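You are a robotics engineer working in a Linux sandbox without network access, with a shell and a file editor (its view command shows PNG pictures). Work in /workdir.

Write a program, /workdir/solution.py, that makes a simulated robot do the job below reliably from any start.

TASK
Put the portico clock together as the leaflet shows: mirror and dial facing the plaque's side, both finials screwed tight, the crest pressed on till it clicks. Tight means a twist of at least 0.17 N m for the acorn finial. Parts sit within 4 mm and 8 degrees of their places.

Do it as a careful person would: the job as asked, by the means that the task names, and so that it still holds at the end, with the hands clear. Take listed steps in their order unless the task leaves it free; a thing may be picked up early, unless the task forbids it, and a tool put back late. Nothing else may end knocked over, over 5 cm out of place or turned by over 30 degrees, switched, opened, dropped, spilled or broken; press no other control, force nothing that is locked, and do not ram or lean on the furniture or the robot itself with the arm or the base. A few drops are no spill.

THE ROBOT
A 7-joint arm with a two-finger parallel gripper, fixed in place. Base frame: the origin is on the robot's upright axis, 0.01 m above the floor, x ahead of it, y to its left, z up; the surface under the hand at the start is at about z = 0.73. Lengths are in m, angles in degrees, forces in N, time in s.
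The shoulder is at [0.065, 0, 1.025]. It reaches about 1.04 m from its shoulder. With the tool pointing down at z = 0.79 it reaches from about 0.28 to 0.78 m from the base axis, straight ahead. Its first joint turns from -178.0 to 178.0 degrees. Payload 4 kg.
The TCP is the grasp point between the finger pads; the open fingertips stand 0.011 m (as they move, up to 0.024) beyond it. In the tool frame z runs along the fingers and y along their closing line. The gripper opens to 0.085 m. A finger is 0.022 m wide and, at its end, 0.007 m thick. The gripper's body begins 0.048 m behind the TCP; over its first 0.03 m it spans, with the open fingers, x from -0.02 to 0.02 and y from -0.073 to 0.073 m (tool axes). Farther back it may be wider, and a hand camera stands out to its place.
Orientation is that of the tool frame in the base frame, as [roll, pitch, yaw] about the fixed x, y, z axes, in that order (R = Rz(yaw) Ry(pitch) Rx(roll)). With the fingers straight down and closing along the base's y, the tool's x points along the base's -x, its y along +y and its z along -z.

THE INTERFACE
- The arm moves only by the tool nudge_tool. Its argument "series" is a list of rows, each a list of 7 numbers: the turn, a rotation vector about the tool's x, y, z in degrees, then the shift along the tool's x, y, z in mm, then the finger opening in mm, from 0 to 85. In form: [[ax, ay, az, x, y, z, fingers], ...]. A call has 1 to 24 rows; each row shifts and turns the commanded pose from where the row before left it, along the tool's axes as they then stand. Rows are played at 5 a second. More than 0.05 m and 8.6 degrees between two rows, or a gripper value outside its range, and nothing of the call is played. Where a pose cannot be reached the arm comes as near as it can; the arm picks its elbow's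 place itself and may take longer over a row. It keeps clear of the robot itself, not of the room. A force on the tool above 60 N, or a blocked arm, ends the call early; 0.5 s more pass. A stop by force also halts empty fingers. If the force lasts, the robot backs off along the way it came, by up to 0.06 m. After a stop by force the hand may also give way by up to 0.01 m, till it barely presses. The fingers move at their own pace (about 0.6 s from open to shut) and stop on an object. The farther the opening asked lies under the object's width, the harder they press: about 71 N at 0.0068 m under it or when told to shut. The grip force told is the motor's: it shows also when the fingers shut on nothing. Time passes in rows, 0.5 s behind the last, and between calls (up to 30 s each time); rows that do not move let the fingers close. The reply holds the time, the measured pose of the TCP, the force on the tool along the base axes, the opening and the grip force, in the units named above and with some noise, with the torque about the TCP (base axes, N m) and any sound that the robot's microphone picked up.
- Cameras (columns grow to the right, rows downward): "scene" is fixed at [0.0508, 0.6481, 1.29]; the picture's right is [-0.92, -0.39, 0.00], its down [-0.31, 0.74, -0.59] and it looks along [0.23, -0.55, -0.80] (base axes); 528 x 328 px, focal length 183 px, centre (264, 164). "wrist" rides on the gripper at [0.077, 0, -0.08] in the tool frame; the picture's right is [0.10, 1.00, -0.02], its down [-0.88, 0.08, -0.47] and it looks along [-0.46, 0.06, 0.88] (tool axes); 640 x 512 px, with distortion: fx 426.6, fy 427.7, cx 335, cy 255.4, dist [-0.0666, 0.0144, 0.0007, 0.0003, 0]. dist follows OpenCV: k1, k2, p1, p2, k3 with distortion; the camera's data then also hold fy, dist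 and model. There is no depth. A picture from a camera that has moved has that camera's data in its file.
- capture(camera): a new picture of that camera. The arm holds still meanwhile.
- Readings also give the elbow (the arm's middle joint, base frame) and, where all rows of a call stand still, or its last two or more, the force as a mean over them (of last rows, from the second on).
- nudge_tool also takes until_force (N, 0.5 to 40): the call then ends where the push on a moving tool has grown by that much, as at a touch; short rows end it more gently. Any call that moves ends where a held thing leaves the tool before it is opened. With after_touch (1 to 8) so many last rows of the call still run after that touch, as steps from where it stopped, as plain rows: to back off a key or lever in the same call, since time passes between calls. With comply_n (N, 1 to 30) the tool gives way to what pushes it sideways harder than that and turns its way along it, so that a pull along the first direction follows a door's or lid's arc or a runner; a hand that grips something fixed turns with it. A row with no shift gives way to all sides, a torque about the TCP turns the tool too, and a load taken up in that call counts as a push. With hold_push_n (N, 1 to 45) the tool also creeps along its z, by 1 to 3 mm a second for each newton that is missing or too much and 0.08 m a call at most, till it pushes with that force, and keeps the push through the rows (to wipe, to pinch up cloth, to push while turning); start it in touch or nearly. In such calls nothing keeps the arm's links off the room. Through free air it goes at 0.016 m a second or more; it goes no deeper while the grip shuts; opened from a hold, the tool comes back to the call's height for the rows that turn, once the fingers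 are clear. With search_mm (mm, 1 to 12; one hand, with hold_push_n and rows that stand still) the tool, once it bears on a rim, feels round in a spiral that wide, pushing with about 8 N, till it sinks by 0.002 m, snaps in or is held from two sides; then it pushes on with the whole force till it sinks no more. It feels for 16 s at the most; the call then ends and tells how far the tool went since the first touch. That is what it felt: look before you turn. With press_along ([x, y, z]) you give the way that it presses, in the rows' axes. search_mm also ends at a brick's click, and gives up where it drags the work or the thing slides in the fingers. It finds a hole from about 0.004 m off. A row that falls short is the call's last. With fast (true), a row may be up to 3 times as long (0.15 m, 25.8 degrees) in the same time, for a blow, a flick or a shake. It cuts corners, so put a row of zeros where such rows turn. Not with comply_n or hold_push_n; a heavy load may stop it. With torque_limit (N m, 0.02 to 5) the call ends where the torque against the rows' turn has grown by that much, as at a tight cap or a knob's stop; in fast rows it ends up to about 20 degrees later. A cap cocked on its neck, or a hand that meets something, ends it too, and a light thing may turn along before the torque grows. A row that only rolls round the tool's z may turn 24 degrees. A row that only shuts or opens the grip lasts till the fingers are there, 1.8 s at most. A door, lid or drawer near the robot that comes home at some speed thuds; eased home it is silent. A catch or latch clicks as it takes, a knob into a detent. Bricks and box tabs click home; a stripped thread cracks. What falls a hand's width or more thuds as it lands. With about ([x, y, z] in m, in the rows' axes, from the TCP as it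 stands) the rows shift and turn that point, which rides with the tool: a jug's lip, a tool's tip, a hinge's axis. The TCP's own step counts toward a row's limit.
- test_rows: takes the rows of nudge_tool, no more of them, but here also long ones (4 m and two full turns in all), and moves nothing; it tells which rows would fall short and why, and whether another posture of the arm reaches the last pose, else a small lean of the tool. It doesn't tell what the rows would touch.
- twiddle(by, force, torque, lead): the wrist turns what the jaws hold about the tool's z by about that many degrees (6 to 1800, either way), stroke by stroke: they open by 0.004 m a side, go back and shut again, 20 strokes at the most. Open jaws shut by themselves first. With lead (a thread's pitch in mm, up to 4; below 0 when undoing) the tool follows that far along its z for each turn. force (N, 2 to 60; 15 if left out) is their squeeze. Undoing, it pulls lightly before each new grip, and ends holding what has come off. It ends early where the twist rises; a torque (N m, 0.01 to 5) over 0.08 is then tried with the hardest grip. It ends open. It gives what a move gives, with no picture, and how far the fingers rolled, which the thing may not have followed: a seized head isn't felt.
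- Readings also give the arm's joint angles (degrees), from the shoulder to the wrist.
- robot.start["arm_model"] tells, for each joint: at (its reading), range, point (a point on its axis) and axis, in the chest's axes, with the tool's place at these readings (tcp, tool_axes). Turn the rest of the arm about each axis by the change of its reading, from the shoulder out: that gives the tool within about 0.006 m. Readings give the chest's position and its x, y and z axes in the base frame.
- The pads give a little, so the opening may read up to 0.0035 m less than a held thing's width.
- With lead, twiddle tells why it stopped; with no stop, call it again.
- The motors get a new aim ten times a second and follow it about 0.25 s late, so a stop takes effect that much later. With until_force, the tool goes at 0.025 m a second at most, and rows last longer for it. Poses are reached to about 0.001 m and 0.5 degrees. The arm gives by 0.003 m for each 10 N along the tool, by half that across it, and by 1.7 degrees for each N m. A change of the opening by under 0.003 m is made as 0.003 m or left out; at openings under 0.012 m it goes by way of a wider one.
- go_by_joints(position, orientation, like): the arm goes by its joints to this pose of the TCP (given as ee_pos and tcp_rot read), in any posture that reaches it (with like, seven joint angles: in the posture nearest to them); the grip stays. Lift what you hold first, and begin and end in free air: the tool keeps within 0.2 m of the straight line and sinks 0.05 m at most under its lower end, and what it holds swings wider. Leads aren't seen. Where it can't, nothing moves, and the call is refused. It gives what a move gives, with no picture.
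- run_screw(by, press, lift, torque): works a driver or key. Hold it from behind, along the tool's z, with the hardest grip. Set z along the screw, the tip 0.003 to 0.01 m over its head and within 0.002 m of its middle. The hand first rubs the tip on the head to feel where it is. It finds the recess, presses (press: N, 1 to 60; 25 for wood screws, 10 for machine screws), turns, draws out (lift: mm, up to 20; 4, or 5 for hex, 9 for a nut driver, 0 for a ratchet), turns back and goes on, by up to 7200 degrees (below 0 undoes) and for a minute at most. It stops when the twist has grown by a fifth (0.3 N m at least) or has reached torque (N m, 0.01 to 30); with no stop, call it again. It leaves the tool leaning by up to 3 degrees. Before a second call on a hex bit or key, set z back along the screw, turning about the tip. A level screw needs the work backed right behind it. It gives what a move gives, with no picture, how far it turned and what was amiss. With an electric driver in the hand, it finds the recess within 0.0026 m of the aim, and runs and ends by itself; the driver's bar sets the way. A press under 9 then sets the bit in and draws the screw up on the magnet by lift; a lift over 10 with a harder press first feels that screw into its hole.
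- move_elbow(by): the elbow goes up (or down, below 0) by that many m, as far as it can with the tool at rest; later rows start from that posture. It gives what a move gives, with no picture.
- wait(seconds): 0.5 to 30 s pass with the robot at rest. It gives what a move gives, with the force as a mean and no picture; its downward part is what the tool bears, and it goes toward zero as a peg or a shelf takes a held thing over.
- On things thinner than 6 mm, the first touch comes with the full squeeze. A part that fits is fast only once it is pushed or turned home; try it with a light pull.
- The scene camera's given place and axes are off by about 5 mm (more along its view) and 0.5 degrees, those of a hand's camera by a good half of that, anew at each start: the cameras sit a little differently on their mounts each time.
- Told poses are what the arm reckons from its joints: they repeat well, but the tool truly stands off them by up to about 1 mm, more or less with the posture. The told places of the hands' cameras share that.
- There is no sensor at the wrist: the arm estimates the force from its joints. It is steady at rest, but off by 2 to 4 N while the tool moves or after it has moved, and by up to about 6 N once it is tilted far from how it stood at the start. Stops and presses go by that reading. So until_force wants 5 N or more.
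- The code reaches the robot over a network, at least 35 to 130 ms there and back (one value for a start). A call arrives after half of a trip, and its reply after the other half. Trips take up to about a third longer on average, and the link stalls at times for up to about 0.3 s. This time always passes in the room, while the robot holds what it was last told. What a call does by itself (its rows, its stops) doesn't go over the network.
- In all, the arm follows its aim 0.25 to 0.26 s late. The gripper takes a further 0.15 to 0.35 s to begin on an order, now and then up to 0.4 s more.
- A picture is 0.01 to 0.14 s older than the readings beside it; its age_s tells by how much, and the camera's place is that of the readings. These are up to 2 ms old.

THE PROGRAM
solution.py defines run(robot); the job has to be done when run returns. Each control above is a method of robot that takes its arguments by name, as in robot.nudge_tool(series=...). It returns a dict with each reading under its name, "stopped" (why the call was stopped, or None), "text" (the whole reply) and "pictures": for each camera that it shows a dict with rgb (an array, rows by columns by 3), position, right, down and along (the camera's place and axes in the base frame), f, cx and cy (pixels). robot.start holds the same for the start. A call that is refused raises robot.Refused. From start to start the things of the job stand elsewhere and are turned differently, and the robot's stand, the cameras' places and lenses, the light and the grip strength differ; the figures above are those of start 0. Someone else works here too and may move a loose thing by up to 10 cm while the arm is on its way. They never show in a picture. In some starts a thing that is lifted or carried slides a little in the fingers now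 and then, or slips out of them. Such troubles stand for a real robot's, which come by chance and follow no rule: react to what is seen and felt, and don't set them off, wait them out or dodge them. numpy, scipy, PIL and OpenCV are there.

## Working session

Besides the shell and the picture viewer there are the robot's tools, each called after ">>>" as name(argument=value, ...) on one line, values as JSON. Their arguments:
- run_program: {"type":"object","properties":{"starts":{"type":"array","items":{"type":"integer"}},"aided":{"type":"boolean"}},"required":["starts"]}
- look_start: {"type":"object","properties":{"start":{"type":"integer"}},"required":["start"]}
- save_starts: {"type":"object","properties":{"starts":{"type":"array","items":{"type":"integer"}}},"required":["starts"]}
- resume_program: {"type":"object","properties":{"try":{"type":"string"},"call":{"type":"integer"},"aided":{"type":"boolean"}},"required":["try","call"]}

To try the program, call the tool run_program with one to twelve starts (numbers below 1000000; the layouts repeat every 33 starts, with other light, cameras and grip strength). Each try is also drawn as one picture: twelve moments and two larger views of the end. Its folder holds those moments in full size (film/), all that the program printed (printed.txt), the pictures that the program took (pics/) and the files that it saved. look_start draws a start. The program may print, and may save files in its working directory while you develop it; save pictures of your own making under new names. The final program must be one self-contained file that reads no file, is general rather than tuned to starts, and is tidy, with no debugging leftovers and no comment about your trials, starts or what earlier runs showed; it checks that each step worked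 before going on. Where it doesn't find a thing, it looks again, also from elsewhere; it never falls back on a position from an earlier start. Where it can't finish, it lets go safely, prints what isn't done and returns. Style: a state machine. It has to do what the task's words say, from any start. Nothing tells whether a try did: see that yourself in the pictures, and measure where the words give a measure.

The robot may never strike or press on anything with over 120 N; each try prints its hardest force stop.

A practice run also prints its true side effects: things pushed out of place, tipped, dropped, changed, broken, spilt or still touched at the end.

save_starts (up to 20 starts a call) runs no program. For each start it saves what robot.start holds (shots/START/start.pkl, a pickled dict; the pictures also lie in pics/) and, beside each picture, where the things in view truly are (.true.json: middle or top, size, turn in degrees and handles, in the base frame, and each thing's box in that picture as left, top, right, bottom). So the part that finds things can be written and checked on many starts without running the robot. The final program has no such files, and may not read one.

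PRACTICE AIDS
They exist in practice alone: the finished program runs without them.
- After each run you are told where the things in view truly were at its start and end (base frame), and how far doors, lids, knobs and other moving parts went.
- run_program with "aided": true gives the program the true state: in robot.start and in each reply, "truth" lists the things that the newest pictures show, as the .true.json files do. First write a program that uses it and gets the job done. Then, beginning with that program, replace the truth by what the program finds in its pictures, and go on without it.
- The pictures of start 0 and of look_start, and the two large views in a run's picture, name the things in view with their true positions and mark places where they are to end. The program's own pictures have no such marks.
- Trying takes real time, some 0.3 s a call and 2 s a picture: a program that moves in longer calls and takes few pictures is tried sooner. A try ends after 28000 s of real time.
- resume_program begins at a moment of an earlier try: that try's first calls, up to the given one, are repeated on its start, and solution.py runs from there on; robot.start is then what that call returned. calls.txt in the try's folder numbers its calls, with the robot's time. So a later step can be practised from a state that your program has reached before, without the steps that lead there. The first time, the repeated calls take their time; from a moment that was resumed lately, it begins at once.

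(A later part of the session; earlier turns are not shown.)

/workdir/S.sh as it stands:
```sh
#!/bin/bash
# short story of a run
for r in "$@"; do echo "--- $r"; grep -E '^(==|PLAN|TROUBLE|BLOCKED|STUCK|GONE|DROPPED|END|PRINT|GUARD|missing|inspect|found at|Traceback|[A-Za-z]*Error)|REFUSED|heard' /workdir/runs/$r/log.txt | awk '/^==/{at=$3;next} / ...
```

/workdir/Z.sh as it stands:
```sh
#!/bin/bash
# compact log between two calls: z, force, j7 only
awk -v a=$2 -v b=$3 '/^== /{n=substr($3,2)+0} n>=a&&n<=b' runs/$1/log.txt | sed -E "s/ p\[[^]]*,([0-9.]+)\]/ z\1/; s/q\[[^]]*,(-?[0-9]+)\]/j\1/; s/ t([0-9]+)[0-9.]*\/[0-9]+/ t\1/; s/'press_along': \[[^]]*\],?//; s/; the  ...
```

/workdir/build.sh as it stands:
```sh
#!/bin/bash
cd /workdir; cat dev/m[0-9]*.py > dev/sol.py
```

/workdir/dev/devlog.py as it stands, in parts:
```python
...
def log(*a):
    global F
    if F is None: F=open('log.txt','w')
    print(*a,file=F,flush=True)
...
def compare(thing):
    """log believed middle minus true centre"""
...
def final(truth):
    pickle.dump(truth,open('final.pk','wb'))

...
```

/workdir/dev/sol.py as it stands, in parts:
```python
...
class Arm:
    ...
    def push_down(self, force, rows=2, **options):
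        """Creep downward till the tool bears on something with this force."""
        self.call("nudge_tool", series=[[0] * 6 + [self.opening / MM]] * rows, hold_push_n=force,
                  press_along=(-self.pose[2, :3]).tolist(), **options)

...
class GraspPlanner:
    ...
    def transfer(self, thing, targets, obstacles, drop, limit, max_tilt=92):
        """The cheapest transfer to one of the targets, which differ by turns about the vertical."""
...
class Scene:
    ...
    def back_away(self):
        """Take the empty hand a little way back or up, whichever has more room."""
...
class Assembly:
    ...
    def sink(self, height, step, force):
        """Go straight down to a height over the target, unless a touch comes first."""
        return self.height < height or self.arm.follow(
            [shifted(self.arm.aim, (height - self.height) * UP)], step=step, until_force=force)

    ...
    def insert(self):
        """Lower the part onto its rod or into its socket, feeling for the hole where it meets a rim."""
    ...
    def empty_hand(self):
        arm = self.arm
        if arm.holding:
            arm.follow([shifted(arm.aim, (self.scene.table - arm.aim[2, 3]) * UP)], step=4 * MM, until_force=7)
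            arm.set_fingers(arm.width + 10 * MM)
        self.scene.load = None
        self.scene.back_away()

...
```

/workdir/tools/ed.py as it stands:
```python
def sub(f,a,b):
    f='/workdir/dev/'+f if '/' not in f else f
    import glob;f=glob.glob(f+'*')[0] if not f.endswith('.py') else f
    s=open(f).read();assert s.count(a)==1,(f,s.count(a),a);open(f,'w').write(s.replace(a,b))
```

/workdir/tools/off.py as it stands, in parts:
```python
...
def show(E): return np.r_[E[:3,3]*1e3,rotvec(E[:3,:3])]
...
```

```bash
cd /workdir && ./Z.sh 025_start162 132 140 150 | grep -v '^slip\|^clock'; grep -n "STUCK at 23.6" runs/025_start162/log.txt | head -1; grep -B22 -A22 "STUCK at 23.6" runs/025_start162/log.txt | sed -E "s/ p\[[^]]*,([0-9.]+)\]/ z\1/; s/ t([0-9]+)[0-9.]*\/[0-9]+/ t\1/; s/'press_along': \[[^]]*\],?//" | cut -c1-170
```

```text
== INSERT @132
  #133 nudge3 {uf: 8} t309 z0.941 F[-2.6,-0.2,1.9] M-0.12 w35.2/68 j74 
  #134 nudge2 {uf: 8} t310 z0.9369 F[-1.8,0.6,2.9] M-0.2 w35.2/68 j73 
  #135 nudge10 {uf: 6} t313 z0.931 F[-1.9,1.0,2.2] M-0.31 w35.2/68 j73 stopped in row 10: the force on the tool changed by as much as was asked; the c
BLOCKED at -2.0 aside 0.8
  #136 nudge2 {push: 8,'search_mm': 4} t322 z0.8512 F[-2.57,-0.81,2.36] M0.06 w35.2/68 j65 the tool went since the first touch: [-0.0006,-0.0003,-0.07
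found at [54.1,0.1,61.4,0.1,-0.6,-0.1]
  #137 nudge11 {uf: 10} t325 z0.799 F[-1.8,1.0,2.4] M-0.36 w35.2/68 j61 
  #138 nudge11 {uf: 6} t327 z0.7957 F[-3.8,-1.5,2.7] M0.1 w35.2/68 j61 stopped in row 9: the force on the tool changed by as much as was asked; the co
seated at 1.2
== RELEASE @138
  #139 nudge2  t328 z0.7957 F[-3.63,-1.33,2.33] M0.11 w49.9/0 j61 
  #140 nudge4  t329 z0.8343 F[-1.3,2.0,1.2] M-0.37 w49.9/0 j61 
== CHECK @140
glimpse [-2.3,1.2,0.0,0.0,0.0,-7.9] 0.8
   truth base [-0.2, -0.1, -0.6] tilt 0.0 0 yaw -150.4 109.0 
442:STUCK at 23.6
  #235 nudge9 {'until_force': 10} t555 z0.7689 F[-1.0,-0.2,-0.3] M-0.2 w48.0/0 q[38,37,-4,118,5,25,-61] 
  #236 nudge4 {'until_force': 8} t557 z0.761 F[-2.2,0.7,-0.4] M0.08 w48.0/0 q[37,38,-4,118,6,24,-61] 
  #237 nudge2  t558 z0.761 F[-1.16,0.44,0.35] M-0.06 w34.0/74 q[38,38,-4,118,5,24,-62] 
  #238 capture v64
load planar [ 0.1 -0.3  0.1] 0.74
grip 33.9 34.0 73.7 [-0.1,-0.2,0.4,-0.1,-0.1,0.5] 0.85
   truth capital [0.6, 0.7, -0.6] tilt 0.1 0 yaw 163.7 164.0 
== LIFT @238 cpu145 rss332
  #239 nudge7 {'until_force': 20} t560 z0.792 F[-1.7,1.6,-1.6] M-0.19 w34.0/74 q[37,34,-4,117,5,29,-61] 
== CARRY @239 cpu145 rss332
  #240 nudge17  t564 z0.9466 F[-2.8,0.5,0.6] M-0.13 w34.0/74 q[45,48,-19,53,14,80,-16] 
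  #241 capture v65
slip -0.1 0.76 | [0.0,0.0,-0.0,0.0,-0.0,0.0] 0.76 was 0.85
   truth capital [-1.0, 0.5, -0.0] tilt 0.2 0 yaw -135.9 -135.0 
clock 0.66 [-0.2,0.7,0.0,0.0,0.0,-0.1]
   truth plinth [0.1, -0.0, -0.5] tilt 0.0 0 yaw 134.3 134.0 
== INSERT @241 cpu145 rss332
  #242 nudge4 {'until_force': 8} t566 z0.9388 F[-1.5,0.7,-1.6] M-0.06 w34.0/73 q[45,49,-19,53,14,80,-16] 
  #243 nudge2 {'until_force': 8} t567 z0.9353 F[-2.0,-0.4,-2.0] M-0.15 w34.0/74 q[45,49,-19,53,14,80,-16] 
  #244 nudge10 {'until_force': 6} t570 z0.9254 F[0.1,0.4,-0.4] M-0.07 w34.0/74 q[45,49,-19,56,14,77,-16] 
entered -6.1 aside 0.4
  #245 nudge6 {'until_force': 10} t571 z0.9151 F[-0.1,1.3,0.9] M-0.3 w34.0/74 q[45,49,-19,58,14,75,-16] stopped in row 5: the force on the tool changed by as much as was 
STUCK at 23.6
  #246 nudge8 {'hold_push_n': 12,} t573 z0.9151 F[-1.71,-0.05,9.38] M-0.08 w34.0/74 q[45,49,-19,57,14,75,-16] 
STUCK at 23.6
  #247 nudge8 {'hold_push_n': 12,'search_mm': 2} t577 z0.8926 F[-1.87,-0.14,5.68] M-0.19 w34.0/74 q[45,51,-18,58,14,74,-17] the tool went since the first touch: [0.0008,0
seated at 1.1
== RELEASE @247 cpu145 rss332
  #248 nudge2  t578 z0.8926 F[-4.83,-0.56,0.83] M-0.21 w48.0/0 q[45,51,-18,58,14,74,-17] 
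  #249 nudge4  t580 z0.9427 F[-0.6,-1.4,1.7] M-0.11 w48.0/0 q[46,49,-18,52,14,81,-16] 
== CHECK @249 cpu146 rss332
  #250 capture v66
clock 0.66 [0.1,-0.2,0.0,0.0,0.0,0.1]
glimpse [-0.4,-0.3,0.0,0.0,0.0,0.4] 0.9
   truth capital [-0.3, -0.6, -1.1] tilt 0.0 0 yaw -135.6 -135.0 
== CHOOSE @250 cpu146 rss332
PLAN capital ('capital', True, 0, 34, [1.5, 5.0, 5.0, 0.8, 0.4])
  #251 nudge5  t583 z0.9428 F[-1.8,0.3,-0.3] M-0.24 w48.0/0 q[44,34,-14,80,9,67,-40] 
  #252 nudge2  t584 z0.8687 F[-1.7,0.5,1.4] M-0.2 w48.0/0 q[45,39,-13,86,10,56,-41] 
  #253 capture v67
  #254 nudge19  t589 z0.9088 F[-2.0,0.6,-1.0] M-0.24 w48.0/0 q[24,59,-4,50,-29,95,-94] 
  #255 nudge2  t590 z0.8419 F[-0.3,0.7,-0.6] M-0.18 w48.0/0 q[24,63,-4,53,-29,89,-90] 
  #256 capture v68
   truth capital [-0.3, 0.4, -0.4] tilt 0.0 0 yaw -42.9 137.0 
== CHOOSE @256 cpu149 rss332
PLAN capital ('capital', True, 0, 34, [1.5, 5.0, 5.0, 0.8, 0.4])
== PICK @256 cpu150 rss332
```

```bash
cd /workdir && cat > tools/e1.py <<'E'
from ed import sub
sub('m70','''        free = self.sink(4 * MM, 5 * MM if depth > 30 * MM else 2 * MM, 10) and self.sink(-6 * MM, MM, 6)
        for feeling in ({}, {"search_mm": 2}):
            if self.height > 2.5 * MM and kind not in FASTENINGS:
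                log("STUCK at", round(self.height / MM, 1))  #DEV
                self.arm.push_down(12, rows=8, **feeling)
''','''        free = self.lower()
        for feeling in ({}, {"search_mm": 2}) * 2:
            caught = self.height
            if caught > 2.5 * MM and kind not in FASTENINGS:
                log("STUCK at", round(self.height / MM, 1))  #DEV
                self.arm.push_down(12, rows=8, **feeling)
                free = 2.5 * MM < self.height < caught - 5 * MM and self.lower()
''')
sub('m70','''    def withdraw(self, visit):''','''    def lower(self):
        """Go down a little past the target, unless a touch comes first."""
        return self.sink(4 * MM, 5 * MM if self.transfer.depth > 30 * MM else 2 * MM, 10) and self.sink(-6 * MM, MM, 6)

    def withdraw(self, visit):''')
E
cd tools && python3 e1.py; cd ..; for r in 025_start160 025_start163; do grep -B14 -A16 "crest isn't where" runs/$r/log.txt | grep -v '^  #' | cut -c1-150; echo; done; grep -B12 -A3 "mirror doesn't sit" runs/025_start164/log.txt | grep -v '^  #' | cut -c1-150
```

```text
   truth crest [-0.2, -0.7, 0.5] tilt 83.0 83 yaw -18.4 -17.0 
== CHOOSE @521 cpu220 rss331
PLAN crest ('crest', False, 83, 21, [1.4, 23.0, 23.0, 0.1, 0.0])
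== PICK @521 cpu221 rss331
standoff [-0.6 -0.5  0.1] 0.0
TROUBLE PICK the crest isn't where it was seen
== RECOVER @525 cpu221 rss331
== CHOOSE @526 cpu221 rss331
PLAN crest ('crest', False, 83, 21, [1.4, 23.0, 23.0, 0.1, 0.0])
== CHOOSE @532 cpu223 rss331
PLAN crest ('crest', True, 83, 21, [3.9, 43.0, 40.0, 0.7, 0.9])

== CHOOSE @683 cpu229 rss331
PLAN crest ('crest', False, 83, 22, [3.6, 3.0, 3.0, 3.0, 0.0])
   truth crest [-0.6, -0.1, 1.3] tilt 83.0 83 yaw 113.2 113.0 
== CHOOSE @688 cpu231 rss331
PLAN crest ('crest', False, 83, 22, [2.4, 3.0, 3.0, 1.8, 0.0])
== PICK @688 cpu232 rss331
standoff [ 0.  -1.   0.2] 0.0
TROUBLE PICK the crest isn't where it was seen
== RECOVER @690 cpu232 rss331
== CHOOSE @691 cpu232 rss331
PLAN crest ('crest', False, 83, 22, [2.4, 3.0, 3.0, 1.8, 0.0])
== CHOOSE @695 cpu234 rss331
PLAN crest ('crest', False, 91, 22, [0.6, 1.0, 1.0, 0.1, 0.0])
   truth crest [-0.3, -0.3, 1.3] tilt 83.0 83 yaw 115.9 124.0 
== CHOOSE @699 cpu235 rss331

glimpse [0.9,-0.7,0.0,0.0,0.0,-3.7] 0.27
clock 0.61 [-0.3,-0.4,0.0,0.0,0.0,0.0]
sighted [-0.0,-0.0,0.1,0.0,0.0,0.0]
inspect [-0.3,-0.0,4.5,2.3,-0.1,-0.0] 0.69
TROUBLE CHECK the mirror doesn't sit in its place
== RECOVER @183 cpu114 rss335
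== CHOOSE @184 cpu114 rss335
```

```bash
cd /workdir && grep -n "def lower\|def come_near" dev/m*.py && cat > tools/e1.py <<'E'
from ed import sub
sub('m70','''        with contextlib.suppress(Trouble):
            self.empty_hand()
''','''        with contextlib.suppress(Trouble):
            self.empty_hand()
            self.scene.back_away()
''')
E
cd tools && python3 e1.py; cd ..; ./build.sh; cat > final.sh <<'E'
#!/bin/bash
# builds the self-contained program as dev/final.py
cd /workdir; ./build.sh; grep -v '#DEV$' dev/sol.py > dev/final.py; python3 -m pyflakes dev/final.py 2>/dev/null; python3 -c "import sys;sys.path.insert(0,'dev');import final"; grep -n 'log(\|compare(\|show(\|yaws\|DEV' dev/final.py; wc -l dev/final.py
E
chmod +x final.sh; ./final.sh; sed -n 1,40p dev/m00*.py; cat limit.txt; ls STOP DROPS 2>&1
```

```text
dev/m60_scene.py:122:    def come_near(self, legs, obstacles):
dev/m70_machine.py:89:    def lower(self):
800:# Mean and spread of log(red / green), log(green / blue) and log(green), against the grey fingers.
833:        tones = np.log((rgb + 8.0) / (self.grey + 8)) @ [[1, 0, 0], [-1, 1, 1], [0, -1, 0]]
1195:                light = np.log(sample(np.float32(view.rgb), view.project(points)[None])[0, :, 1] + 8)
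2631 dev/final.py
"""Assemble the portico clock."""
import contextlib
import copy
import enum
import functools
import itertools
import math
from dataclasses import dataclass, replace

import cv2
import numpy as np
from scipy import ndimage
from scipy.spatial import ConvexHull, cKDTree
from scipy.spatial.transform import Rotation
from devlog import log, show, compare, yaws  #DEV

MM = 0.001
WIDE = 85 * MM
EX, EY, UP = np.eye(3)


# ------------------------------------------------------------------------------------------------
# Poses (4 x 4 matrices, metres; angles in degrees)
# ------------------------------------------------------------------------------------------------
def norm(v):
    return np.linalg.norm(v, axis=-1)


def unit(v):
    v = np.asarray(v, float)
    return v / np.maximum(norm(v), 1e-12)[..., None]


def rot(axis, angle):
    return Rotation.from_rotvec(unit(axis) * math.radians(angle)).as_matrix()


def turning(a, b):
    """The least rotation that takes direction a to direction b."""
    return rot(np.cross(a, b) + 1e-9 * EX, angle_between(a, b))
5400
ls: cannot access 'STOP': No such file or directory
ls: cannot access 'DROPS': No such file or directory
```

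>>> run_program(starts=[156,157,158,161,163,164,153,154], aided=true)

```text
start 156: the program ran to its end; ended at 1334 s after 532 calls; force stops 0; side effects: none; picture: runs/026_start156/film.png
truly, at the start (base frame, m): clock plinth middle [0.513, 0.346, 0.818], turned -162.0 degrees; round column base middle [0.257, 0.435, 0.745], turned -47.0 degrees; alabaster column middle [0.205, 0.492, 0.776], turned -48.0 degrees; square capital middle [0.328, 0.408, 0.745], turned 55.0 degrees; round column base middle [0.646, 0.001, 0.745], turned 97.0 degrees; alabaster column middle [0.509, 0.131, 0.776], turned 98.0 degrees; square capital middle [0.574, 0.144, 0.745], turned -166.0 degrees; clock bridge middle [0.367, 0.243, 0.764], turned -57.0 degrees; clock mirror middle [0.338, 0.596, 0.805], turned 125.0 degrees; clock drum middle [0.663, -0.093, 0.789], turned -42.0 degrees; acorn finial middle [0.742, 0.003, 0.747], turned 24.0 degrees; pine cone crest middle [0.706, 0.071, 0.747], turned 3.0 degrees; bridge rest middle [0.38, 0.245, 0.744], turned -48.0 degrees; movement holder middle [0.742, 0.159, 0.751], turned -36.0 degrees
truly, at the end (base frame, m): clock plinth middle [0.51, 0.345, 0.818], turned -153.0 degrees; alabaster column middle [0.576, 0.378, 0.822], turned -79.0 degrees; alabaster column middle [0.443, 0.312, 0.822], turned 118.0 degrees; clock bridge middle [0.51, 0.345, 0.89], turned -153.0 degrees; clock mirror middle [0.519, 0.327, 0.821], turned -154.0 degrees; clock drum middle [0.51, 0.345, 0.943], turned -152.0 degrees; acorn finial middle [0.444, 0.312, 0.907], turned 55.0 degrees; acorn finial middle [0.576, 0.378, 0.907], turned 45.0 degrees; pine cone crest middle [0.51, 0.345, 1.005], turned 131.0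 degrees; bridge rest middle [0.38, 0.245, 0.744], turned -48.0 degrees
0 left

start 157: the program ran to its end; ended at 1520 s after 580 calls; force stops 0; side effects: none; picture: runs/026_start157/film.png
truly, at the start (base frame, m): clock plinth middle [0.51, 0.351, 0.815], turned 26.0 degrees; round column base middle [0.37, 0.399, 0.745], turned 40.0 degrees; alabaster column middle [0.247, 0.416, 0.775], turned 20.0 degrees; square capital middle [0.241, 0.64, 0.745], turned -67.0 degrees; round column base middle [0.525, -0.036, 0.745], turned -6.0 degrees; alabaster column middle [0.529, 0.112, 0.775], turned 99.0 degrees; square capital middle [0.792, 0.117, 0.745], turned 2.0 degrees; clock bridge middle [0.373, 0.198, 0.765], turned -32.0 degrees; clock mirror middle [0.38, 0.614, 0.803], turned 108.0 degrees; blue urn middle [0.42, 0.477, 0.764], turned 118.0 degrees; clock drum middle [0.708, 0.189, 0.754], turned 115.0 degrees; acorn finial middle [0.169, 0.36, 0.748], turned 153.0 degrees; acorn finial middle [0.543, 0.048, 0.748], turned -118.0 degrees; pine cone crest middle [0.434, 0.066, 0.747], turned 17.0 degrees; mirror holder middle [0.392, 0.578, 0.754], turned -72.0 degrees; bridge rest middle [0.374, 0.219, 0.745], turned -51.0 degrees
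truly, at the end (base frame, m): clock plinth middle [0.512, 0.35, 0.815], turned 24.0 degrees; round column base middle [0.447, 0.321, 0.775], turned -145.0 degrees; alabaster column middle [0.448, 0.322, 0.82], turned -5.0 degrees; round column base middle [0.577, 0.379, 0.775], turned -19.0 degrees; alabaster column middle [0.577, 0.38, 0.82], turned 120.0 degrees; clock bridge middle [0.512, 0.35, 0.884], turned -156.0 degrees; clock mirror middle [0.504, 0.368, 0.818], turned 24.0 degrees; blue urn middle [0.519, 0.335, 0.795], turned 120.0 degrees; clock drum middle [0.512, 0.35, 0.935], turned 24.0 degrees; acorn finial middle [0.577, 0.379, 0.901], turned 160.0 degrees; acorn finial middle [0.447, 0.321, 0.901], turned 140.0 degrees; pine cone crest middle [0.512, 0.35, 0.995], turned 133.0 degrees
0 left

start 158: the program ran to its end; ended at 1497 s after 561 calls; force stops 0; side effects: none; picture: runs/026_start158/film.png
truly, at the start (base frame, m): clock plinth middle [0.303, 0.502, 0.828], turned -68.0 degrees; round column base middle [0.533, 0.218, 0.756], turned 9.0 degrees; alabaster column middle [0.098, 0.731, 0.787], turned -71.0 degrees; square capital middle [0.338, 0.335, 0.756], turned 94.0 degrees; round column base middle [-0.083, 0.588, 0.756], turned 63.0 degrees; alabaster column middle [0.322, 0.231, 0.787], turned -129.0 degrees; square capital middle [0.013, 0.567, 0.756], turned 119.0 degrees; clock bridge middle [0.209, 0.373, 0.775], turned -17.0 degrees; clock mirror middle [0.073, 0.686, 0.815], turned 140.0 degrees; blue urn middle [0.033, 0.545, 0.776], turned -121.0 degrees; clock drum middle [0.447, 0.294, 0.8], turned -49.0 degrees; acorn finial middle [0.27, 0.672, 0.759], turned -121.0 degrees;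 acorn finial middle [0.593, 0.595, 0.759], turned -67.0 degrees; pine cone crest middle [0.416, 0.175, 0.759], turned -23.0 degrees; mirror holder middle [0.091, 0.652, 0.766], turned -43.0 degrees
truly, at the end (base frame, m): clock plinth middle [0.303, 0.502, 0.828], turned -68.0 degrees; round column base middle [0.33, 0.436, 0.787], turned 7.0 degrees; alabaster column middle [0.33, 0.436, 0.832], turned -128.0 degrees; clock bridge middle [0.303, 0.502, 0.898], turned -68.0 degrees; clock mirror middle [0.322, 0.51, 0.83], turned -68.0 degrees; clock drum middle [0.303, 0.501, 0.949], turned -68.0 degrees; acorn finial middle [0.276, 0.569, 0.915], turned 134.0 degrees; acorn finial middle [0.33, 0.435, 0.915], turned 117.0 degrees; pine cone crest middle [0.303, 0.501, 1.011], turned 130.0 degrees; bridge rest middle [0.209, 0.373, 0.756], turned -17.0 degrees
0 left

start 161: the program ran to its end; ended at 1513 s after 521 calls; force stops 0; side effects: none; picture: runs/026_start161/film.png
truly, at the start (base frame, m): clock plinth middle [0.563, 0.324, 0.814], turned 115.0 degrees; alabaster column middle [0.242, 0.459, 0.774], turned 67.0 degrees; square capital middle [0.234, 0.584, 0.744], turned 138.0 degrees; round column base middle [0.642, 0.156, 0.744], turned -123.0 degrees; alabaster column middle [0.673, -0.09, 0.774], turned 33.0 degrees; square capital middle [0.58, -0.079, 0.744], turned 132.0 degrees; clock bridge middle [0.449, 0.298, 0.761], turned 123.0 degrees; clock mirror middle [0.415, 0.522, 0.802], turned -59.0 degrees; blue urn middle [0.309, 0.587, 0.764], turned -20.0 degrees; clock drum middle [0.772, 0.128, 0.787], turned -36.0 degrees; acorn finial middle [0.34, 0.422, 0.747], turned -76.0 degrees; acorn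 finial middle [0.445, 0.074, 0.747], turned 122.0 degrees; pine cone crest middle [0.546, -0.041, 0.747], turned -74.0 degrees; bridge rest middle [0.462, 0.214, 0.744], turned -66.0 degrees; mirror holder middle [0.448, 0.516, 0.754], turned -48.0 degrees
truly, at the end (base frame, m): clock plinth middle [0.566, 0.323, 0.814], turned 116.0 degrees; alabaster column middle [0.536, 0.388, 0.819], turned -109.0 degrees; round column base middle [0.597, 0.26, 0.774], turned -121.0 degrees; alabaster column middle [0.597, 0.259, 0.819], turned -149.0 degrees; clock bridge middle [0.566, 0.322, 0.884], turned 115.0 degrees; clock mirror middle [0.549, 0.315, 0.817], turned 116.0 degrees; blue urn middle [0.581, 0.331, 0.794], turned -15.0 degrees; clock drum middle [0.566, 0.322, 0.934], turned 115.0 degrees; acorn finial middle [0.535, 0.387, 0.9], turned 149.0 degrees; acorn finial middle [0.597, 0.259, 0.9], turned -34.0 degrees; pine cone crest middle [0.566, 0.322, 0.995], turned -77.0 degrees; bridge rest middle [0.462, 0.214, 0.744], turned -66.0 degrees
0 left

start 163: the program ran to its end; ended at 819 s after 392 calls; force stops 0; side effects: portico urn on the floor; picture: runs/026_start163/film.png
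truly, at the start (base frame, m): clock plinth middle [0.419, 0.349, 0.815], turned -64.0 degrees; round column base middle [0.079, 0.517, 0.743], turned 23.0 degrees; alabaster column middle [0.311, 0.462, 0.773], turned -166.0 degrees; square capital middle [0.406, 0.701, 0.743], turned 174.0 degrees; round column base middle [0.499, 0.166, 0.743], turned 93.0 degrees; alabaster column middle [0.666, 0.251, 0.773], turned 24.0 degrees; square capital middle [0.535, 0.073, 0.743], turned 98.0 degrees; clock bridge middle [0.313, 0.284, 0.762], turned -67.0 degrees; clock mirror middle [0.26, 0.653, 0.802], turned 133.0 degrees; blue urn middle [0.181, 0.536, 0.762], turned 168.0 degrees; clock drum middle [0.579, 0.348, 0.786], turned 1.0 degrees; acorn finial middle [0.137, 0.438, 0.745], turned -6.0 degrees; acorn finial middle [0.525, 0.01, 0.745], turned -167.0 degrees; pine cone crest middle [0.679, 0.079, 0.745], turned 86.0 degrees; bridge rest middle [0.307, 0.291, 0.742], turned -60.0 degrees; movement holder middle [0.619, 0.18, 0.749], turned -61.0 degrees
truly, at the end (base frame, m): clock plinth middle [0.419, 0.349, 0.815], turned -64.0 degrees; round column base middle [0.079, 0.517, 0.743], turned 23.0 degrees; alabaster column middle [0.311, 0.462, 0.773], turned -166.0 degrees; square capital middle [0.406, 0.701, 0.743], turned 174.0 degrees; alabaster column middle [0.666, 0.251, 0.773], turned 24.0 degrees; square capital middle [0.535, 0.073, 0.743], turned 98.0 degrees; clock bridge middle [0.313, 0.284, 0.762], turned -67.0 degrees; clock mirror middle [0.26, 0.653, 0.802], turned 133.0 degrees; blue urn middle [-0.183, 0.237, 0.006], turned -59.0 degrees; clock drum middle [0.579, 0.348, 0.786], turned 1.0 degrees; acorn finial middle [0.137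, 0.438, 0.745], turned -6.0 degrees; acorn finial middle [0.525, 0.01, 0.745], turned -167.0 degrees; mirror holder middle [0.286, 0.625, 0.752], turned -47.0 degrees
13 left

start 164: the program ran to its end; ended at 1293 s after 555 calls; force stops 0; side effects: none; picture: runs/026_start164/film.png
truly, at the start (base frame, m): clock plinth middle [0.529, 0.489, 0.815], turned -41.0 degrees; round column base middle [0.313, 0.434, 0.742], turned -143.0 degrees; alabaster column middle [0.515, 0.703, 0.773], turned -160.0 degrees; square capital middle [0.239, 0.584, 0.742], turned 37.0 degrees; round column base middle [0.771, 0.23, 0.742], turned -15.0 degrees; alabaster column middle [0.648, 0.182, 0.773], turned 49.0 degrees; square capital middle [0.675, 0.238, 0.742], turned -36.0 degrees; clock bridge middle [0.509, 0.374, 0.747], turned 139.0 degrees; clock mirror middle [0.316, 0.727, 0.802], turned 142.0 degrees; blue urn middle [0.227, 0.637, 0.762], turned -59.0 degrees; clock drum middle [0.757, 0.45, 0.786], turned 31.0 degrees; acorn finial middle [0.168, 0.7, 0.745], turned -28.0 degrees; acorn finial middle [0.608, 0.136, 0.745], turned 68.0 degrees; pine cone crest middle [0.622, 0.257, 0.744], turned 178.0 degrees; bridge rest middle [0.442, 0.321, 0.741], turned -65.0 degrees; movement holder middle [0.826, 0.383, 0.749], turned 11.0 degrees
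truly, at the end (base frame, m): clock plinth middle [0.502, 0.461, 0.815], turned -44.0 degrees; round column base middle [0.313, 0.434, 0.742], turned -143.0 degrees; alabaster column middle [0.515, 0.703, 0.773], turned -160.0 degrees; square capital middle [0.233, 0.589, 0.742], turned 38.0 degrees; round column base middle [0.771, 0.23, 0.742], turned -15.0 degrees; alabaster column middle [0.648, 0.182, 0.773], turned 49.0 degrees; square capital middle [0.675, 0.238, 0.742], turned -36.0 degrees; clock bridge middle [0.11, 0.592, 0.747], turned -95.0 degrees; clock mirror middle [0.272, 0.552, 0.747], turned 87.0 degrees; blue urn middle [0.49, 0.449, 0.794], turned -41.0 degrees; clock drum middle [0.757, 0.45, 0.786], turned 31.0 degrees; acorn finial middle [0.608, 0.136, 0.745], turned 68.0 degrees; pine cone crest middle [0.622, 0.257, 0.744], turned 178.0 degrees; mirror holder middle [0.348, 0.704, 0.752], turned -38.0 degrees
12 left

start 153: the program ran to its end; ended at 1362 s after 507 calls; force stops 0; side effects: none; picture: runs/026_start153/film.png
truly, at the start (base frame, m): clock plinth middle [0.375, 0.531, 0.829], turned -120.0 degrees; round column base middle [0.235, 0.282, 0.757], turned -115.0 degrees; alabaster column middle [0.213, 0.539, 0.788], turned -65.0 degrees; square capital middle [0.183, 0.618, 0.757], turned -128.0 degrees; round column base middle [0.475, 0.18, 0.757], turned 86.0 degrees; alabaster column middle [0.37, 0.188, 0.788], turned -50.0 degrees; square capital middle [0.412, 0.261, 0.757], turned -121.0 degrees; clock bridge middle [0.259, 0.347, 0.777], turned -32.0 degrees; clock mirror middle [0.176, 0.679, 0.817], turned 156.0 degrees; blue urn middle [0.049, 0.523, 0.777], turned -92.0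 degrees; clock drum middle [0.722, 0.192, 0.801], turned 63.0 degrees; acorn finial middle [0.488, 0.48, 0.76], turned 58.0 degrees; acorn finial middle [0.554, 0.182, 0.76], turned 77.0 degrees; pine cone crest middle [0.512, 0.278, 0.76], turned 65.0 degrees; bridge rest middle [0.259, 0.347, 0.757], turned -32.0 degrees
truly, at the end (base frame, m): clock plinth middle [0.347, 0.499, 0.829], turned -124.0 degrees; round column base middle [0.387, 0.559, 0.788], turned -144.0 degrees; round column base middle [0.306, 0.438, 0.788], turned -111.0 degrees; clock bridge middle [0.347, 0.499, 0.9], turned 56.0 degrees; blue urn middle [0.333, 0.508, 0.809], turned -173.0 degrees; clock drum middle [0.347, 0.499, 0.952], turned -124.0 degrees; acorn finial middle [0.388, 0.559, 0.917], turned -22.0 degrees; acorn finial middle [0.306, 0.438, 0.917], turned 148.0 degrees; pine cone crest middle [0.347, 0.499, 1.014], turned 145.0 degrees; bridge rest middle [0.259, 0.347, 0.757], turned -32.0 degrees
0 left

start 154: the program ran to its end; ended at 1780 s after 691 calls; force stops 0; side effects: none; picture: runs/026_start154/film.png
truly, at the start (base frame, m): clock plinth middle [0.564, 0.331, 0.815], turned 61.0 degrees; round column base middle [0.119, 0.644, 0.742], turned 75.0 degrees; alabaster column middle [0.26, 0.579, 0.773], turned 86.0 degrees; square capital middle [0.699, 0.087, 0.742], turned -21.0 degrees; round column base middle [0.201, 0.421, 0.742], turned -113.0 degrees; alabaster column middle [0.58, 0.119, 0.773], turned -123.0 degrees; square capital middle [0.664, 0.135, 0.742], turned 46.0 degrees; clock bridge middle [0.313, 0.355, 0.758], turned 144.0 degrees; clock mirror middle [0.382, 0.542, 0.802], turned 133.0 degrees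; blue urn middle [0.074, 0.416, 0.762], turned -179.0 degrees; clock drum middle [0.82, 0.151, 0.786], turned 82.0 degrees; acorn finial middle [0.243, 0.289, 0.744], turned -20.0 degrees; acorn finial middle [0.698, 0.386, 0.744], turned -75.0 degrees; pine cone crest middle [0.501, 0.533, 0.744], turned -134.0 degrees; bridge rest middle [0.355, 0.332, 0.741], turned 15.0 degrees; mirror holder middle [0.409, 0.514, 0.752], turned -47.0 degrees
truly, at the end (base frame, m): clock plinth middle [0.554, 0.333, 0.815], turned 80.0 degrees; round column base middle [0.54, 0.26, 0.773], turned 152.0 degrees; round column base middle [0.567, 0.405, 0.773], turned -121.0 degrees; alabaster column middle [0.54, 0.26, 0.82], turned 104.0 degrees; clock bridge middle [0.554, 0.333, 0.887], turned -100.0 degrees; clock mirror middle [0.534, 0.336, 0.818], turned 79.0 degrees; blue urn middle [0.571, 0.33, 0.794], turned 121.0 degrees; clock drum middle [0.554, 0.333, 0.94], turned 80.0 degrees; acorn finial middle [0.567, 0.405, 0.904], turned -73.0 degrees; acorn finial middle [0.54, 0.26, 0.904], turned 127.0 degrees; pine cone crest middle [0.554, 0.333, 1.003], turned 151.0 degrees
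0 left
```

```bash
cd /workdir; ./S.sh 026_start{156,157,158,161,153,154,163,164}
```

```text
--- 026_start156
  @0 missing [] holders 2
 urn<plinth,0,> urn mirror base column capital bridge finial<finial,102,> finial R@317 B finial<finial,102,> finial B drum crest [#520 snap ]
  @524 PRINT The clock is put together.
  @524 END 0 left; calls 526 sim 1334.1 real 1891 cpu 193 rss 324
--- 026_start157
  @0 missing [] holders 2
 urn mirror F base column capital S20.7 bridge S12.9 S11.9 finial<finial,102,> finial B finial<finial,102,> finial [#374 thud ]
  @373 TROUBLE CARRY the part slipped out of the fingers
 finial<finial,102,> finial B drum<drum,90,> drum B F I0.62 crest
  @528 TROUBLE INSERT the crest didnt come to its seat
  @536 TROUBLE INSERT the crest didnt come to its seat
 B F
  @552 TROUBLE INSERT the crest didnt come to its seat
 B [#566 snap ] F I0.65
  @577 PRINT The clock is put together.
  @577 END 0 left; calls 579 sim 1520.4 real 2260 cpu 188 rss 314
--- 026_start158
  @0 missing [] holders 2
 urn mirror B F base R@114 column capital bridge finial<finial,102,> R@319 finial R@329 B finial<None> finial<finial,102,> finial B drum crest
  @501 TROUBLE PICK the crest isnt where it was seen
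 crest [#535 snap] I0.66
  @545 PRINT The clock is put together.
  @545 END 0 left; calls 546 sim 1497.2 real 2300 cpu 209 rss 304
--- 026_start161
  @0 missing [] holders 3
 urn mirror S4.8 S4.8 S4.9 S4.9 I0.81 base S117.2 column capital bridge finial<finial,102,> finial B finial<finial,102,>
  @370 TROUBLE CARRY the part slipped out of the fingers
 finial<finial,102,> finial B drum B F crest B F [#509 snap] I0.65
  @518 PRINT The clock is put together.
  @518 END 0 left; calls 520 sim 1512.5 real 2219 cpu 190 rss 328
--- 026_start153
  @0 missing [] holders 2
 urn<plinth,0,> urn mirror I0.63 base column capital bridge finial<finial,102,> finial B I0.66 finial<finial,102,> finial F
  @414 TROUBLE INSERT the finial didnt find its rod or socket
 B drum crest [#500 snap ]
  @504 PRINT The clock is put together.
  @504 END 0 left; calls 506 sim 1361.7 real 2372 cpu 178 rss 325
--- 026_start154
  @0 missing [] holders 2
 urn<plinth,0,> urn mirror base column
  @221 TROUBLE CARRY the part slipped out of the fingers
 column capital bridge
  @322 TROUBLE CARRY the part slipped out of the fingers
 bridge S12.3 finial<finial,102,> finial [#392 thud ]
  @391 TROUBLE CARRY the part slipped out of the fingers
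 finial B finial<finial,102,> finial [#488 thud ]
  @487 TROUBLE CARRY the part slipped out of the fingers
 finial<finial,102,> finial B drum B F crest<crest,83,> crest I0.55
  @668 TROUBLE CHECK the crest isnt fast yet
 crest [#684 snap ]
  @688 PRINT The clock is put together.
  @688 END 0 left; calls 690 sim 1779.8 real 2380 cpu 217 rss 318
--- 026_start163
  @0 missing [] holders 2
 urn [#70 thud ]
  @69 TROUBLE CARRY the part slipped out of the fingers
 [#71 thud] R@71 urn<None> R@82
  @82 missing [urn] holders 2
 urn<None> R@174
  @174 missing [urn] holders 2
 urn<None> R@266
  @266 missing [urn] holders 2
 urn<None>
  @355 PRINT Not done: urn, mirror, base, base, column, column, capital, capital, bridge, finial, finial, drum, crest
  @355 END 13 left; calls 357 sim 819.0 real 974 cpu 220 rss 333
--- 026_start164
  @0 missing [] holders 3
 urn<bridge,0,> urn<plinth,0,> urn mirror<mirror,0,> mirror mirror<mirror,81,>
  @145 TROUBLE PICK the fingers didnt close on the mirror as planned
 mirror<mirror,81,> [#176 thud] mirror mirror<None> mirror<mirror,90,> mirror mirror<None> R@232
  @232 missing [mirror] holders 3
 mirror<None>
  @313 missing [] holders 3
 mirror mirror<None> R@368
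  @368 missing [mirror] holders 3
 mirror<None> R@452
  @452 missing [mirror] holders 3
 mirror<None>
  @537 PRINT Not done: mirror, base, base, column, column, capital, capital, bridge, finial, finial, drum, crest
  @537 END 12 left; calls 539 sim 1293.2 real 1533 cpu 456 rss 375
```

```bash
cd /workdir; awk '/^== /{n=substr($3,2)+0} n>=60&&n<=71' runs/026_start163/log.txt | cut -c1-230 | head -40
```

```text
== CHOOSE @60 cpu63 rss333
PLAN urn ('urn', True, 0, 25, [0.5, 0.0, 0.0, 0.0, 0.0])
== PICK @60 cpu63 rss333
  #61 nudge10  t144.3/308 p[0.1805,0.5357,0.8521] F[0.2,-0.1,1.8] M-0.12 w39.6/0 q[57,49,-38,80,32,62,-18] 
  #62 go_by  t146.9/310 p[0.1804,0.5364,0.8521] F[1.9,-0.1,0.5] M-0.02 w39.6/0 q[76,43,-1,80,1,57,5] 
  #63 nudge1  t147.7/310 p[0.1805,0.5364,0.8356] F[2.0,-0.3,2.5] M0.08 w39.6/0 q[76,44,-1,81,1,55,5] 
  #64 capture v25
standoff [ 0. -0.  0.] 0.77
  #65 nudge9 {'until_force': 10} t150.2/313 p[0.1803,0.5361,0.793] F[0.4,-0.2,1.8] M0.1 w39.6/0 q[76,48,-1,83,1,49,4] 
  #66 nudge4 {'until_force': 8} t151.6/313 p[0.18,0.5356,0.7856] F[1.0,1.0,1.9] M0.11 w39.6/0 q[76,48,-1,83,1,48,4] 
  #67 nudge2  t153.4/315 p[0.1799,0.5356,0.786] F[0.27,1.42,1.2] M0.02 w25.7/34 q[76,48,-1,84,1,48,4] 
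  #68 capture v26
load planar [ 0.2 -0.1  0.1] 0.56
grip 25.4 25.7 33.9 [-0.3,-0.5,-0.3,-0.0,0.4,0.1] 0.57
   truth urn [-0.2, -0.3, 0.5] tilt 0.0 1 yaw -157.6 168.0 
== LIFT @68 cpu63 rss333
  #69 nudge7 {'until_force': 20} t155.5/318 p[0.1801,0.5358,0.8168] F[1.5,0.9,-2.3] M-0.29 w25.7/34 q[76,45,-2,83,1,51,4] 
== CARRY @69 cpu63 rss333
  #70 nudge20  t158.1/321 p[0.2154,0.5181,0.973] F[-0.8,0.9,0.9] M0.03 w13.6/0 q[72,35,-2,72,1,74,7] heard: thud | stopped in row 8: the held thing left the tool; the commanded pose is now the measured one
TROUBLE CARRY the part slipped out of the fingers
== RECOVER @70 cpu64 rss333
  #71 nudge2  t159.1/321 p[0.2154,0.518,0.973] F[-0.61,0.89,0.95] M0.05 w13.6/0 q[72,35,-2,72,1,74,7] heard: thud
== LET_GO @71 cpu64 rss333
  #72 nudge10 {'until_force': 15} t161.7/323 p[0.2154,0.518,1.0232] F[1.5,-0.6,-0.1] M-0.07 w13.6/0 q[72,33,-3,65,1,82,7] 
  #73 nudge4  t163.2/323 p[0.2182,0.5164,1.027] F[0.9,1.1,1.3] M-0.05 w13.6/0 q[69,33,-8,65,4,82,28] 
  #74 capture v27
  #75 nudge15  t167.7/326 p[0.06,0.4529,0.9673] F[1.0,0.9,3.2] M-0.08 w13.6/0 q[91,30,-36,104,59,75,39] 
  REFUSED go_by_joints it found no way there; nothing moved
  REFUSED go_by_joints it found no way there; nothing moved
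  REFUSED go_by_joints it found no way there; nothing moved
  REFUSED go_by_joints it found no way there; nothing moved
  #76 go_by  t168.9/327 p[0.0601,0.4532,0.9664] F[1.0,1.7,3.4] M-0.13 w13.6/0 q[91,30,-35,104,59,75,39] 
  REFUSED go_by_joints it found no way there; nothing moved
  REFUSED go_by_joints it found no way there; nothing moved
  REFUSED go_by_joints it found no way there; nothing moved
  REFUSED go_by_joints it found no way there; nothing moved
  REFUSED go_by_joints it found no way there; nothing moved
  #77 nudge1  t170.2/328 p[0.0599,0.4532,0.9674] F[0.3,2.2,2.5] M-0.2 w13.6/0 q[91,30,-36,104,59,75,40] 
  #78 capture v28
  #79 nudge24  t175.8/332 p[0.1425,0.3079,0.9055] F[0.9,2.3,1.0] M-0.22 w13.6/0 q[64,27,-20,105,12,69,-1] 
```

View /workdir/runs/026_start163/film.png

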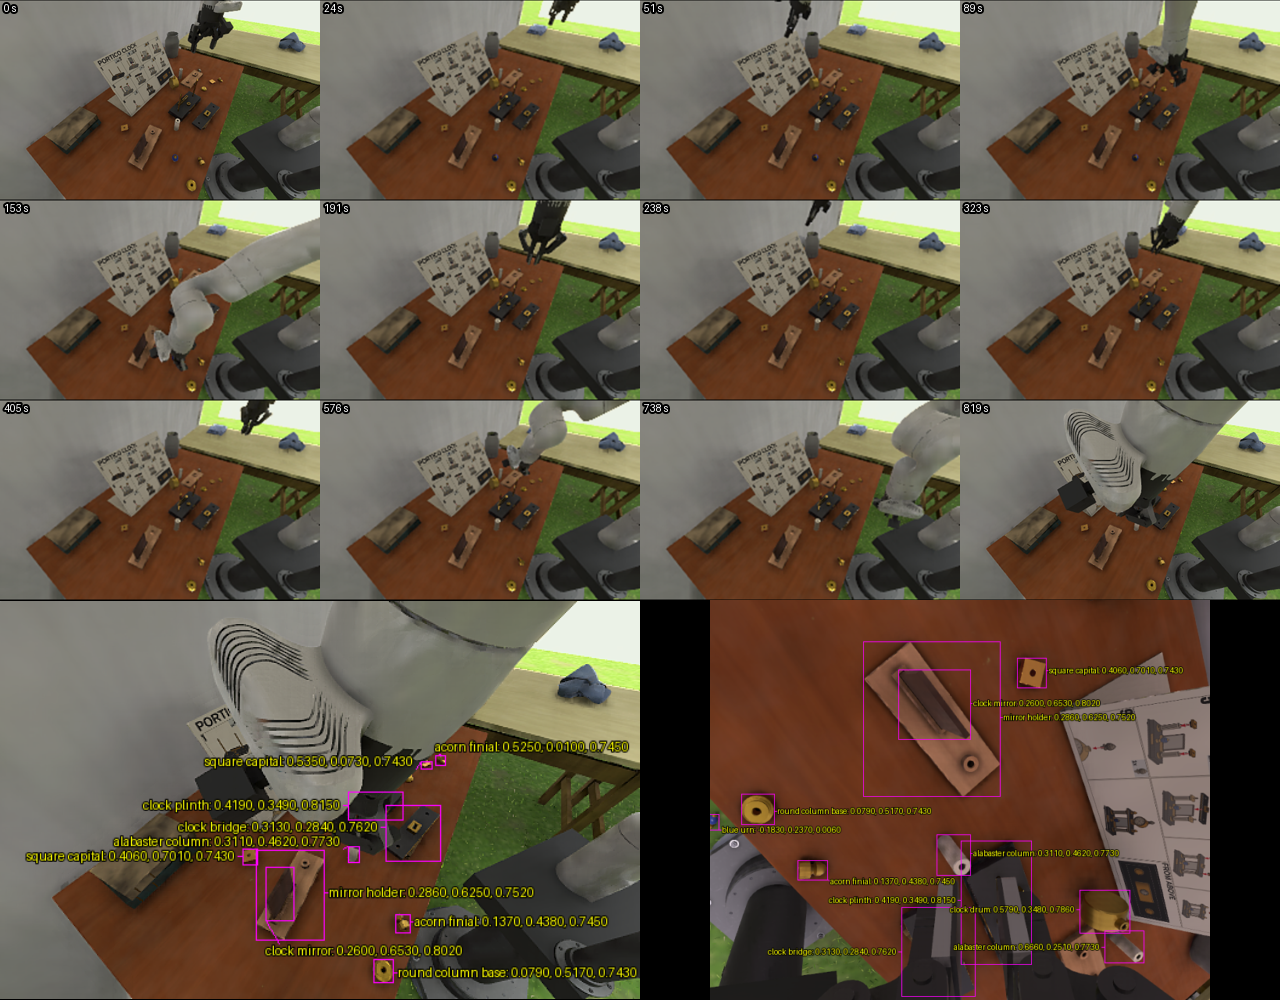

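```bash
cd /workdir && cat > tools/slips.py <<'E'
import re,glob,sys,numpy as np
tot=0;n=0
for f in sorted(glob.glob('/workdir/runs/0*/log.txt')):
    if int(f.split('/')[-2][:3])<15: continue
    L=open(f).read().split('\n');kind=None
    for i,l in enumerate(L):
        if l.startswith('PLAN') and '(' in l: kind=l.split("('")[1].split("'")[0]
        if l.startswith('== CARRY'): tot+=1
        if 'slipped out' in l and not any('DROPPED' in x for x in L[max(0,i-5):i]):
            m=re.search(r'#(\d+) (\S+).* p\[([^]]*)\]',L[i-1]);n+=1
            after=[x for x in L[i:i+120] if x.startswith(('PLAN','missing'))][:1]
            print(f.split('/')[-2],kind,l.split()[1],m.group(1),m.group(2),m.group(3),'thud' in L[i-1],after and after[0][:40])
print(tot,n)
E
python3 tools/slips.py
```

```text
015_start134 bridge LIFT 81 nudge7 0.4715,0.2749,0.8177 False PLAN urn ('bridge', False, 5, 23, [0.2, 
015_start134 bridge CARRY 105 nudge6 0.1609,0.66,0.8806 True PLAN urn ('plinth', False, 0, 19, [3.7, 
015_start134 finial CARRY 460 nudge22 0.4719,0.2253,0.956 False PLAN finial ('finial', False, 102, 22, [
015_start134 finial CARRY 502 nudge24 0.3976,0.3894,0.9435 True PLAN finial ('finial', False, 102, 22, [
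015_start142 finial CARRY 483 go_by 0.1146,0.6278,0.8128 False PLAN finial ('finial', False, 102, 22, [
015_start146 base CARRY 117 nudge17 0.1548,0.3983,0.9551 True PLAN base ('base', True, 0, 34, [4.6, 40
015_start146 column CARRY 193 nudge21 0.0268,0.4831,0.9383 False PLAN column ('column', True, 90, 23, [3.
015_start146 finial CARRY 350 nudge24 0.1654,0.5492,0.7859 False PLAN finial ('finial', True, 0, 23, [1.4
020_start133 finial FIND_CLOCK 436 nudge10 0.5306,0.0555,0.9785 False PLAN finial ('finial', False, 102, 22, [
020_start133 finial FIND_CLOCK 532 nudge8 0.5309,0.2339,1.0683 True PLAN finial None
020_start141 mirror CARRY 93 nudge24 0.1025,0.6603,0.9984 False PLAN mirror None
020_start142 capital CARRY 236 nudge22 0.4825,0.2532,0.948 True PLAN capital ('capital', True, 0, 31, [0
020_start142 finial CARRY 378 nudge24 0.4642,0.2756,0.9488 True PLAN finial None
020_start146 finial TIGHTEN 350 nudge5 0.3566,0.4835,0.9097 False PLAN finial ('finial', True, 0, 23, [2.3
020_start146 finial TIGHTEN 463 nudge4 0.3605,0.5007,0.9098 False PLAN finial ('finial', True, 0, 23, [2.3
020_start146 finial FIND_CLOCK 494 nudge8 0.3575,0.4439,1.0427 False PLAN finial None
021_start132 finial CARRY 416 nudge24 0.0331,0.6266,0.8296 False PLAN finial None
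021_start138 capital CARRY 251 nudge24 0.6633,-0.0304,0.9336 True PLAN capital ('capital', False, 180, 33,
021_start138 capital LIFT 342 nudge7 0.7277,-0.0222,0.7957 False PLAN capital ('capital', False, 180, 33,
024_start148 finial CARRY 357 nudge24 0.689,0.2542,0.812 False PLAN finial ('finial', False, 102, 23, [
024_start148 finial CARRY 383 nudge20 0.5987,0.07,0.8446 False PLAN finial ('finial', False, 102, 23, [
024_start148 finial CARRY 404 nudge24 0.5787,0.1279,0.8111 False PLAN finial ('finial', False, 102, 23, [
024_start148 finial CARRY 494 nudge24 0.6012,0.0973,0.9371 True PLAN finial ('finial', False, 102, 23, [
024_start148 finial CARRY 580 nudge22 0.591,0.0666,0.9058 False PLAN finial None
024_start148 crest CARRY 709 go_by 0.7033,-0.0127,1.0463 True PLAN crest None
024_start149 bridge LIFT 362 nudge7 0.0104,0.6406,0.8067 False PLAN bridge ('bridge', True, 0, 24, [0.1
024_start149 finial CARRY 503 nudge22 0.5243,0.1842,0.7939 False PLAN finial ('finial', False, 102, 23, [
024_start149 finial CARRY 634 nudge24 0.0669,0.565,0.9169 True PLAN finial ('finial', False, 102, 23, [
024_start153 base CARRY 198 nudge24 0.4376,0.2214,0.9138 True PLAN base ('base', False, 180, 34, [4.1,
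024_start153 base CARRY 225 nudge6 0.6353,0.0034,0.8463 False PLAN base ('base', True, 0, 34, [5.9, 40
025_start155 bridge LIFT 275 nudge7 0.3055,0.3696,0.7949 False PLAN bridge ('bridge', True, 0, 23, [0.1
025_start157 drum CARRY 449 go_by 0.67,0.2559,1.085 True PLAN drum ('drum', True, 90, 70, [6.1, 4
025_start160 urn CARRY 64 nudge24 0.0449,0.503,0.9714 True PLAN urn ('bridge', False, 0, 23, [0.1, 
025_start160 capital CARRY 286 nudge24 0.4529,0.3127,0.9306 True PLAN capital ('capital', True, 0, 31, [0
025_start163 capital CARRY 204 nudge19 0.4962,0.2026,0.9346 True PLAN capital ('capital', True, 0, 32, [0
025_start163 bridge CARRY 271 nudge24 0.3128,0.2847,0.9092 False PLAN bridge ('bridge', True, 0, 24, [0.1
025_start163 finial LIFT 605 nudge7 0.1539,0.4903,0.7949 False PLAN finial ('finial', True, 0, 23, [1.4
025_start163 finial RECOVER 606 nudge2 0.1539,0.4902,0.7947 False PLAN finial ('finial', True, 0, 23, [1.4
025_start164 base CARRY 228 nudge23 0.6361,0.3587,0.9333 True PLAN base ('base', True, 0, 34, [5.3, 40
025_start164 base LIFT 275 nudge7 0.6524,0.3482,0.7895 False PLAN base ('base', False, 180, 34, [3.9,
025_start164 finial LIFT 565 nudge7 0.2077,0.5602,0.7923 False PLAN finial ('finial', True, 0, 23, [1.4
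026_start154 column CARRY 222 nudge24 0.5786,0.1192,0.9298 False PLAN column ('column', True, 0, 23, [0.6
026_start154 bridge CARRY 323 nudge16 0.315,0.3616,0.8209 False PLAN bridge ('bridge', True, 9, 24, [0.3
026_start154 finial CARRY 392 nudge24 0.3442,0.4946,0.9457 True PLAN finial ('finial', True, 0, 23, [1.4
026_start154 finial CARRY 488 nudge24 0.5905,0.0702,0.9273 True PLAN finial ('finial', False, 102, 23, [
026_start157 finial CARRY 374 nudge20 0.3412,0.4814,0.9395 True PLAN finial ('finial', False, 102, 22, [
026_start161 finial CARRY 371 nudge24 0.2957,0.4123,0.835 False PLAN finial ('finial', False, 102, 22, [
026_start163 urn CARRY 70 nudge20 0.2154,0.5181,0.973 True PLAN urn None
772 48
```

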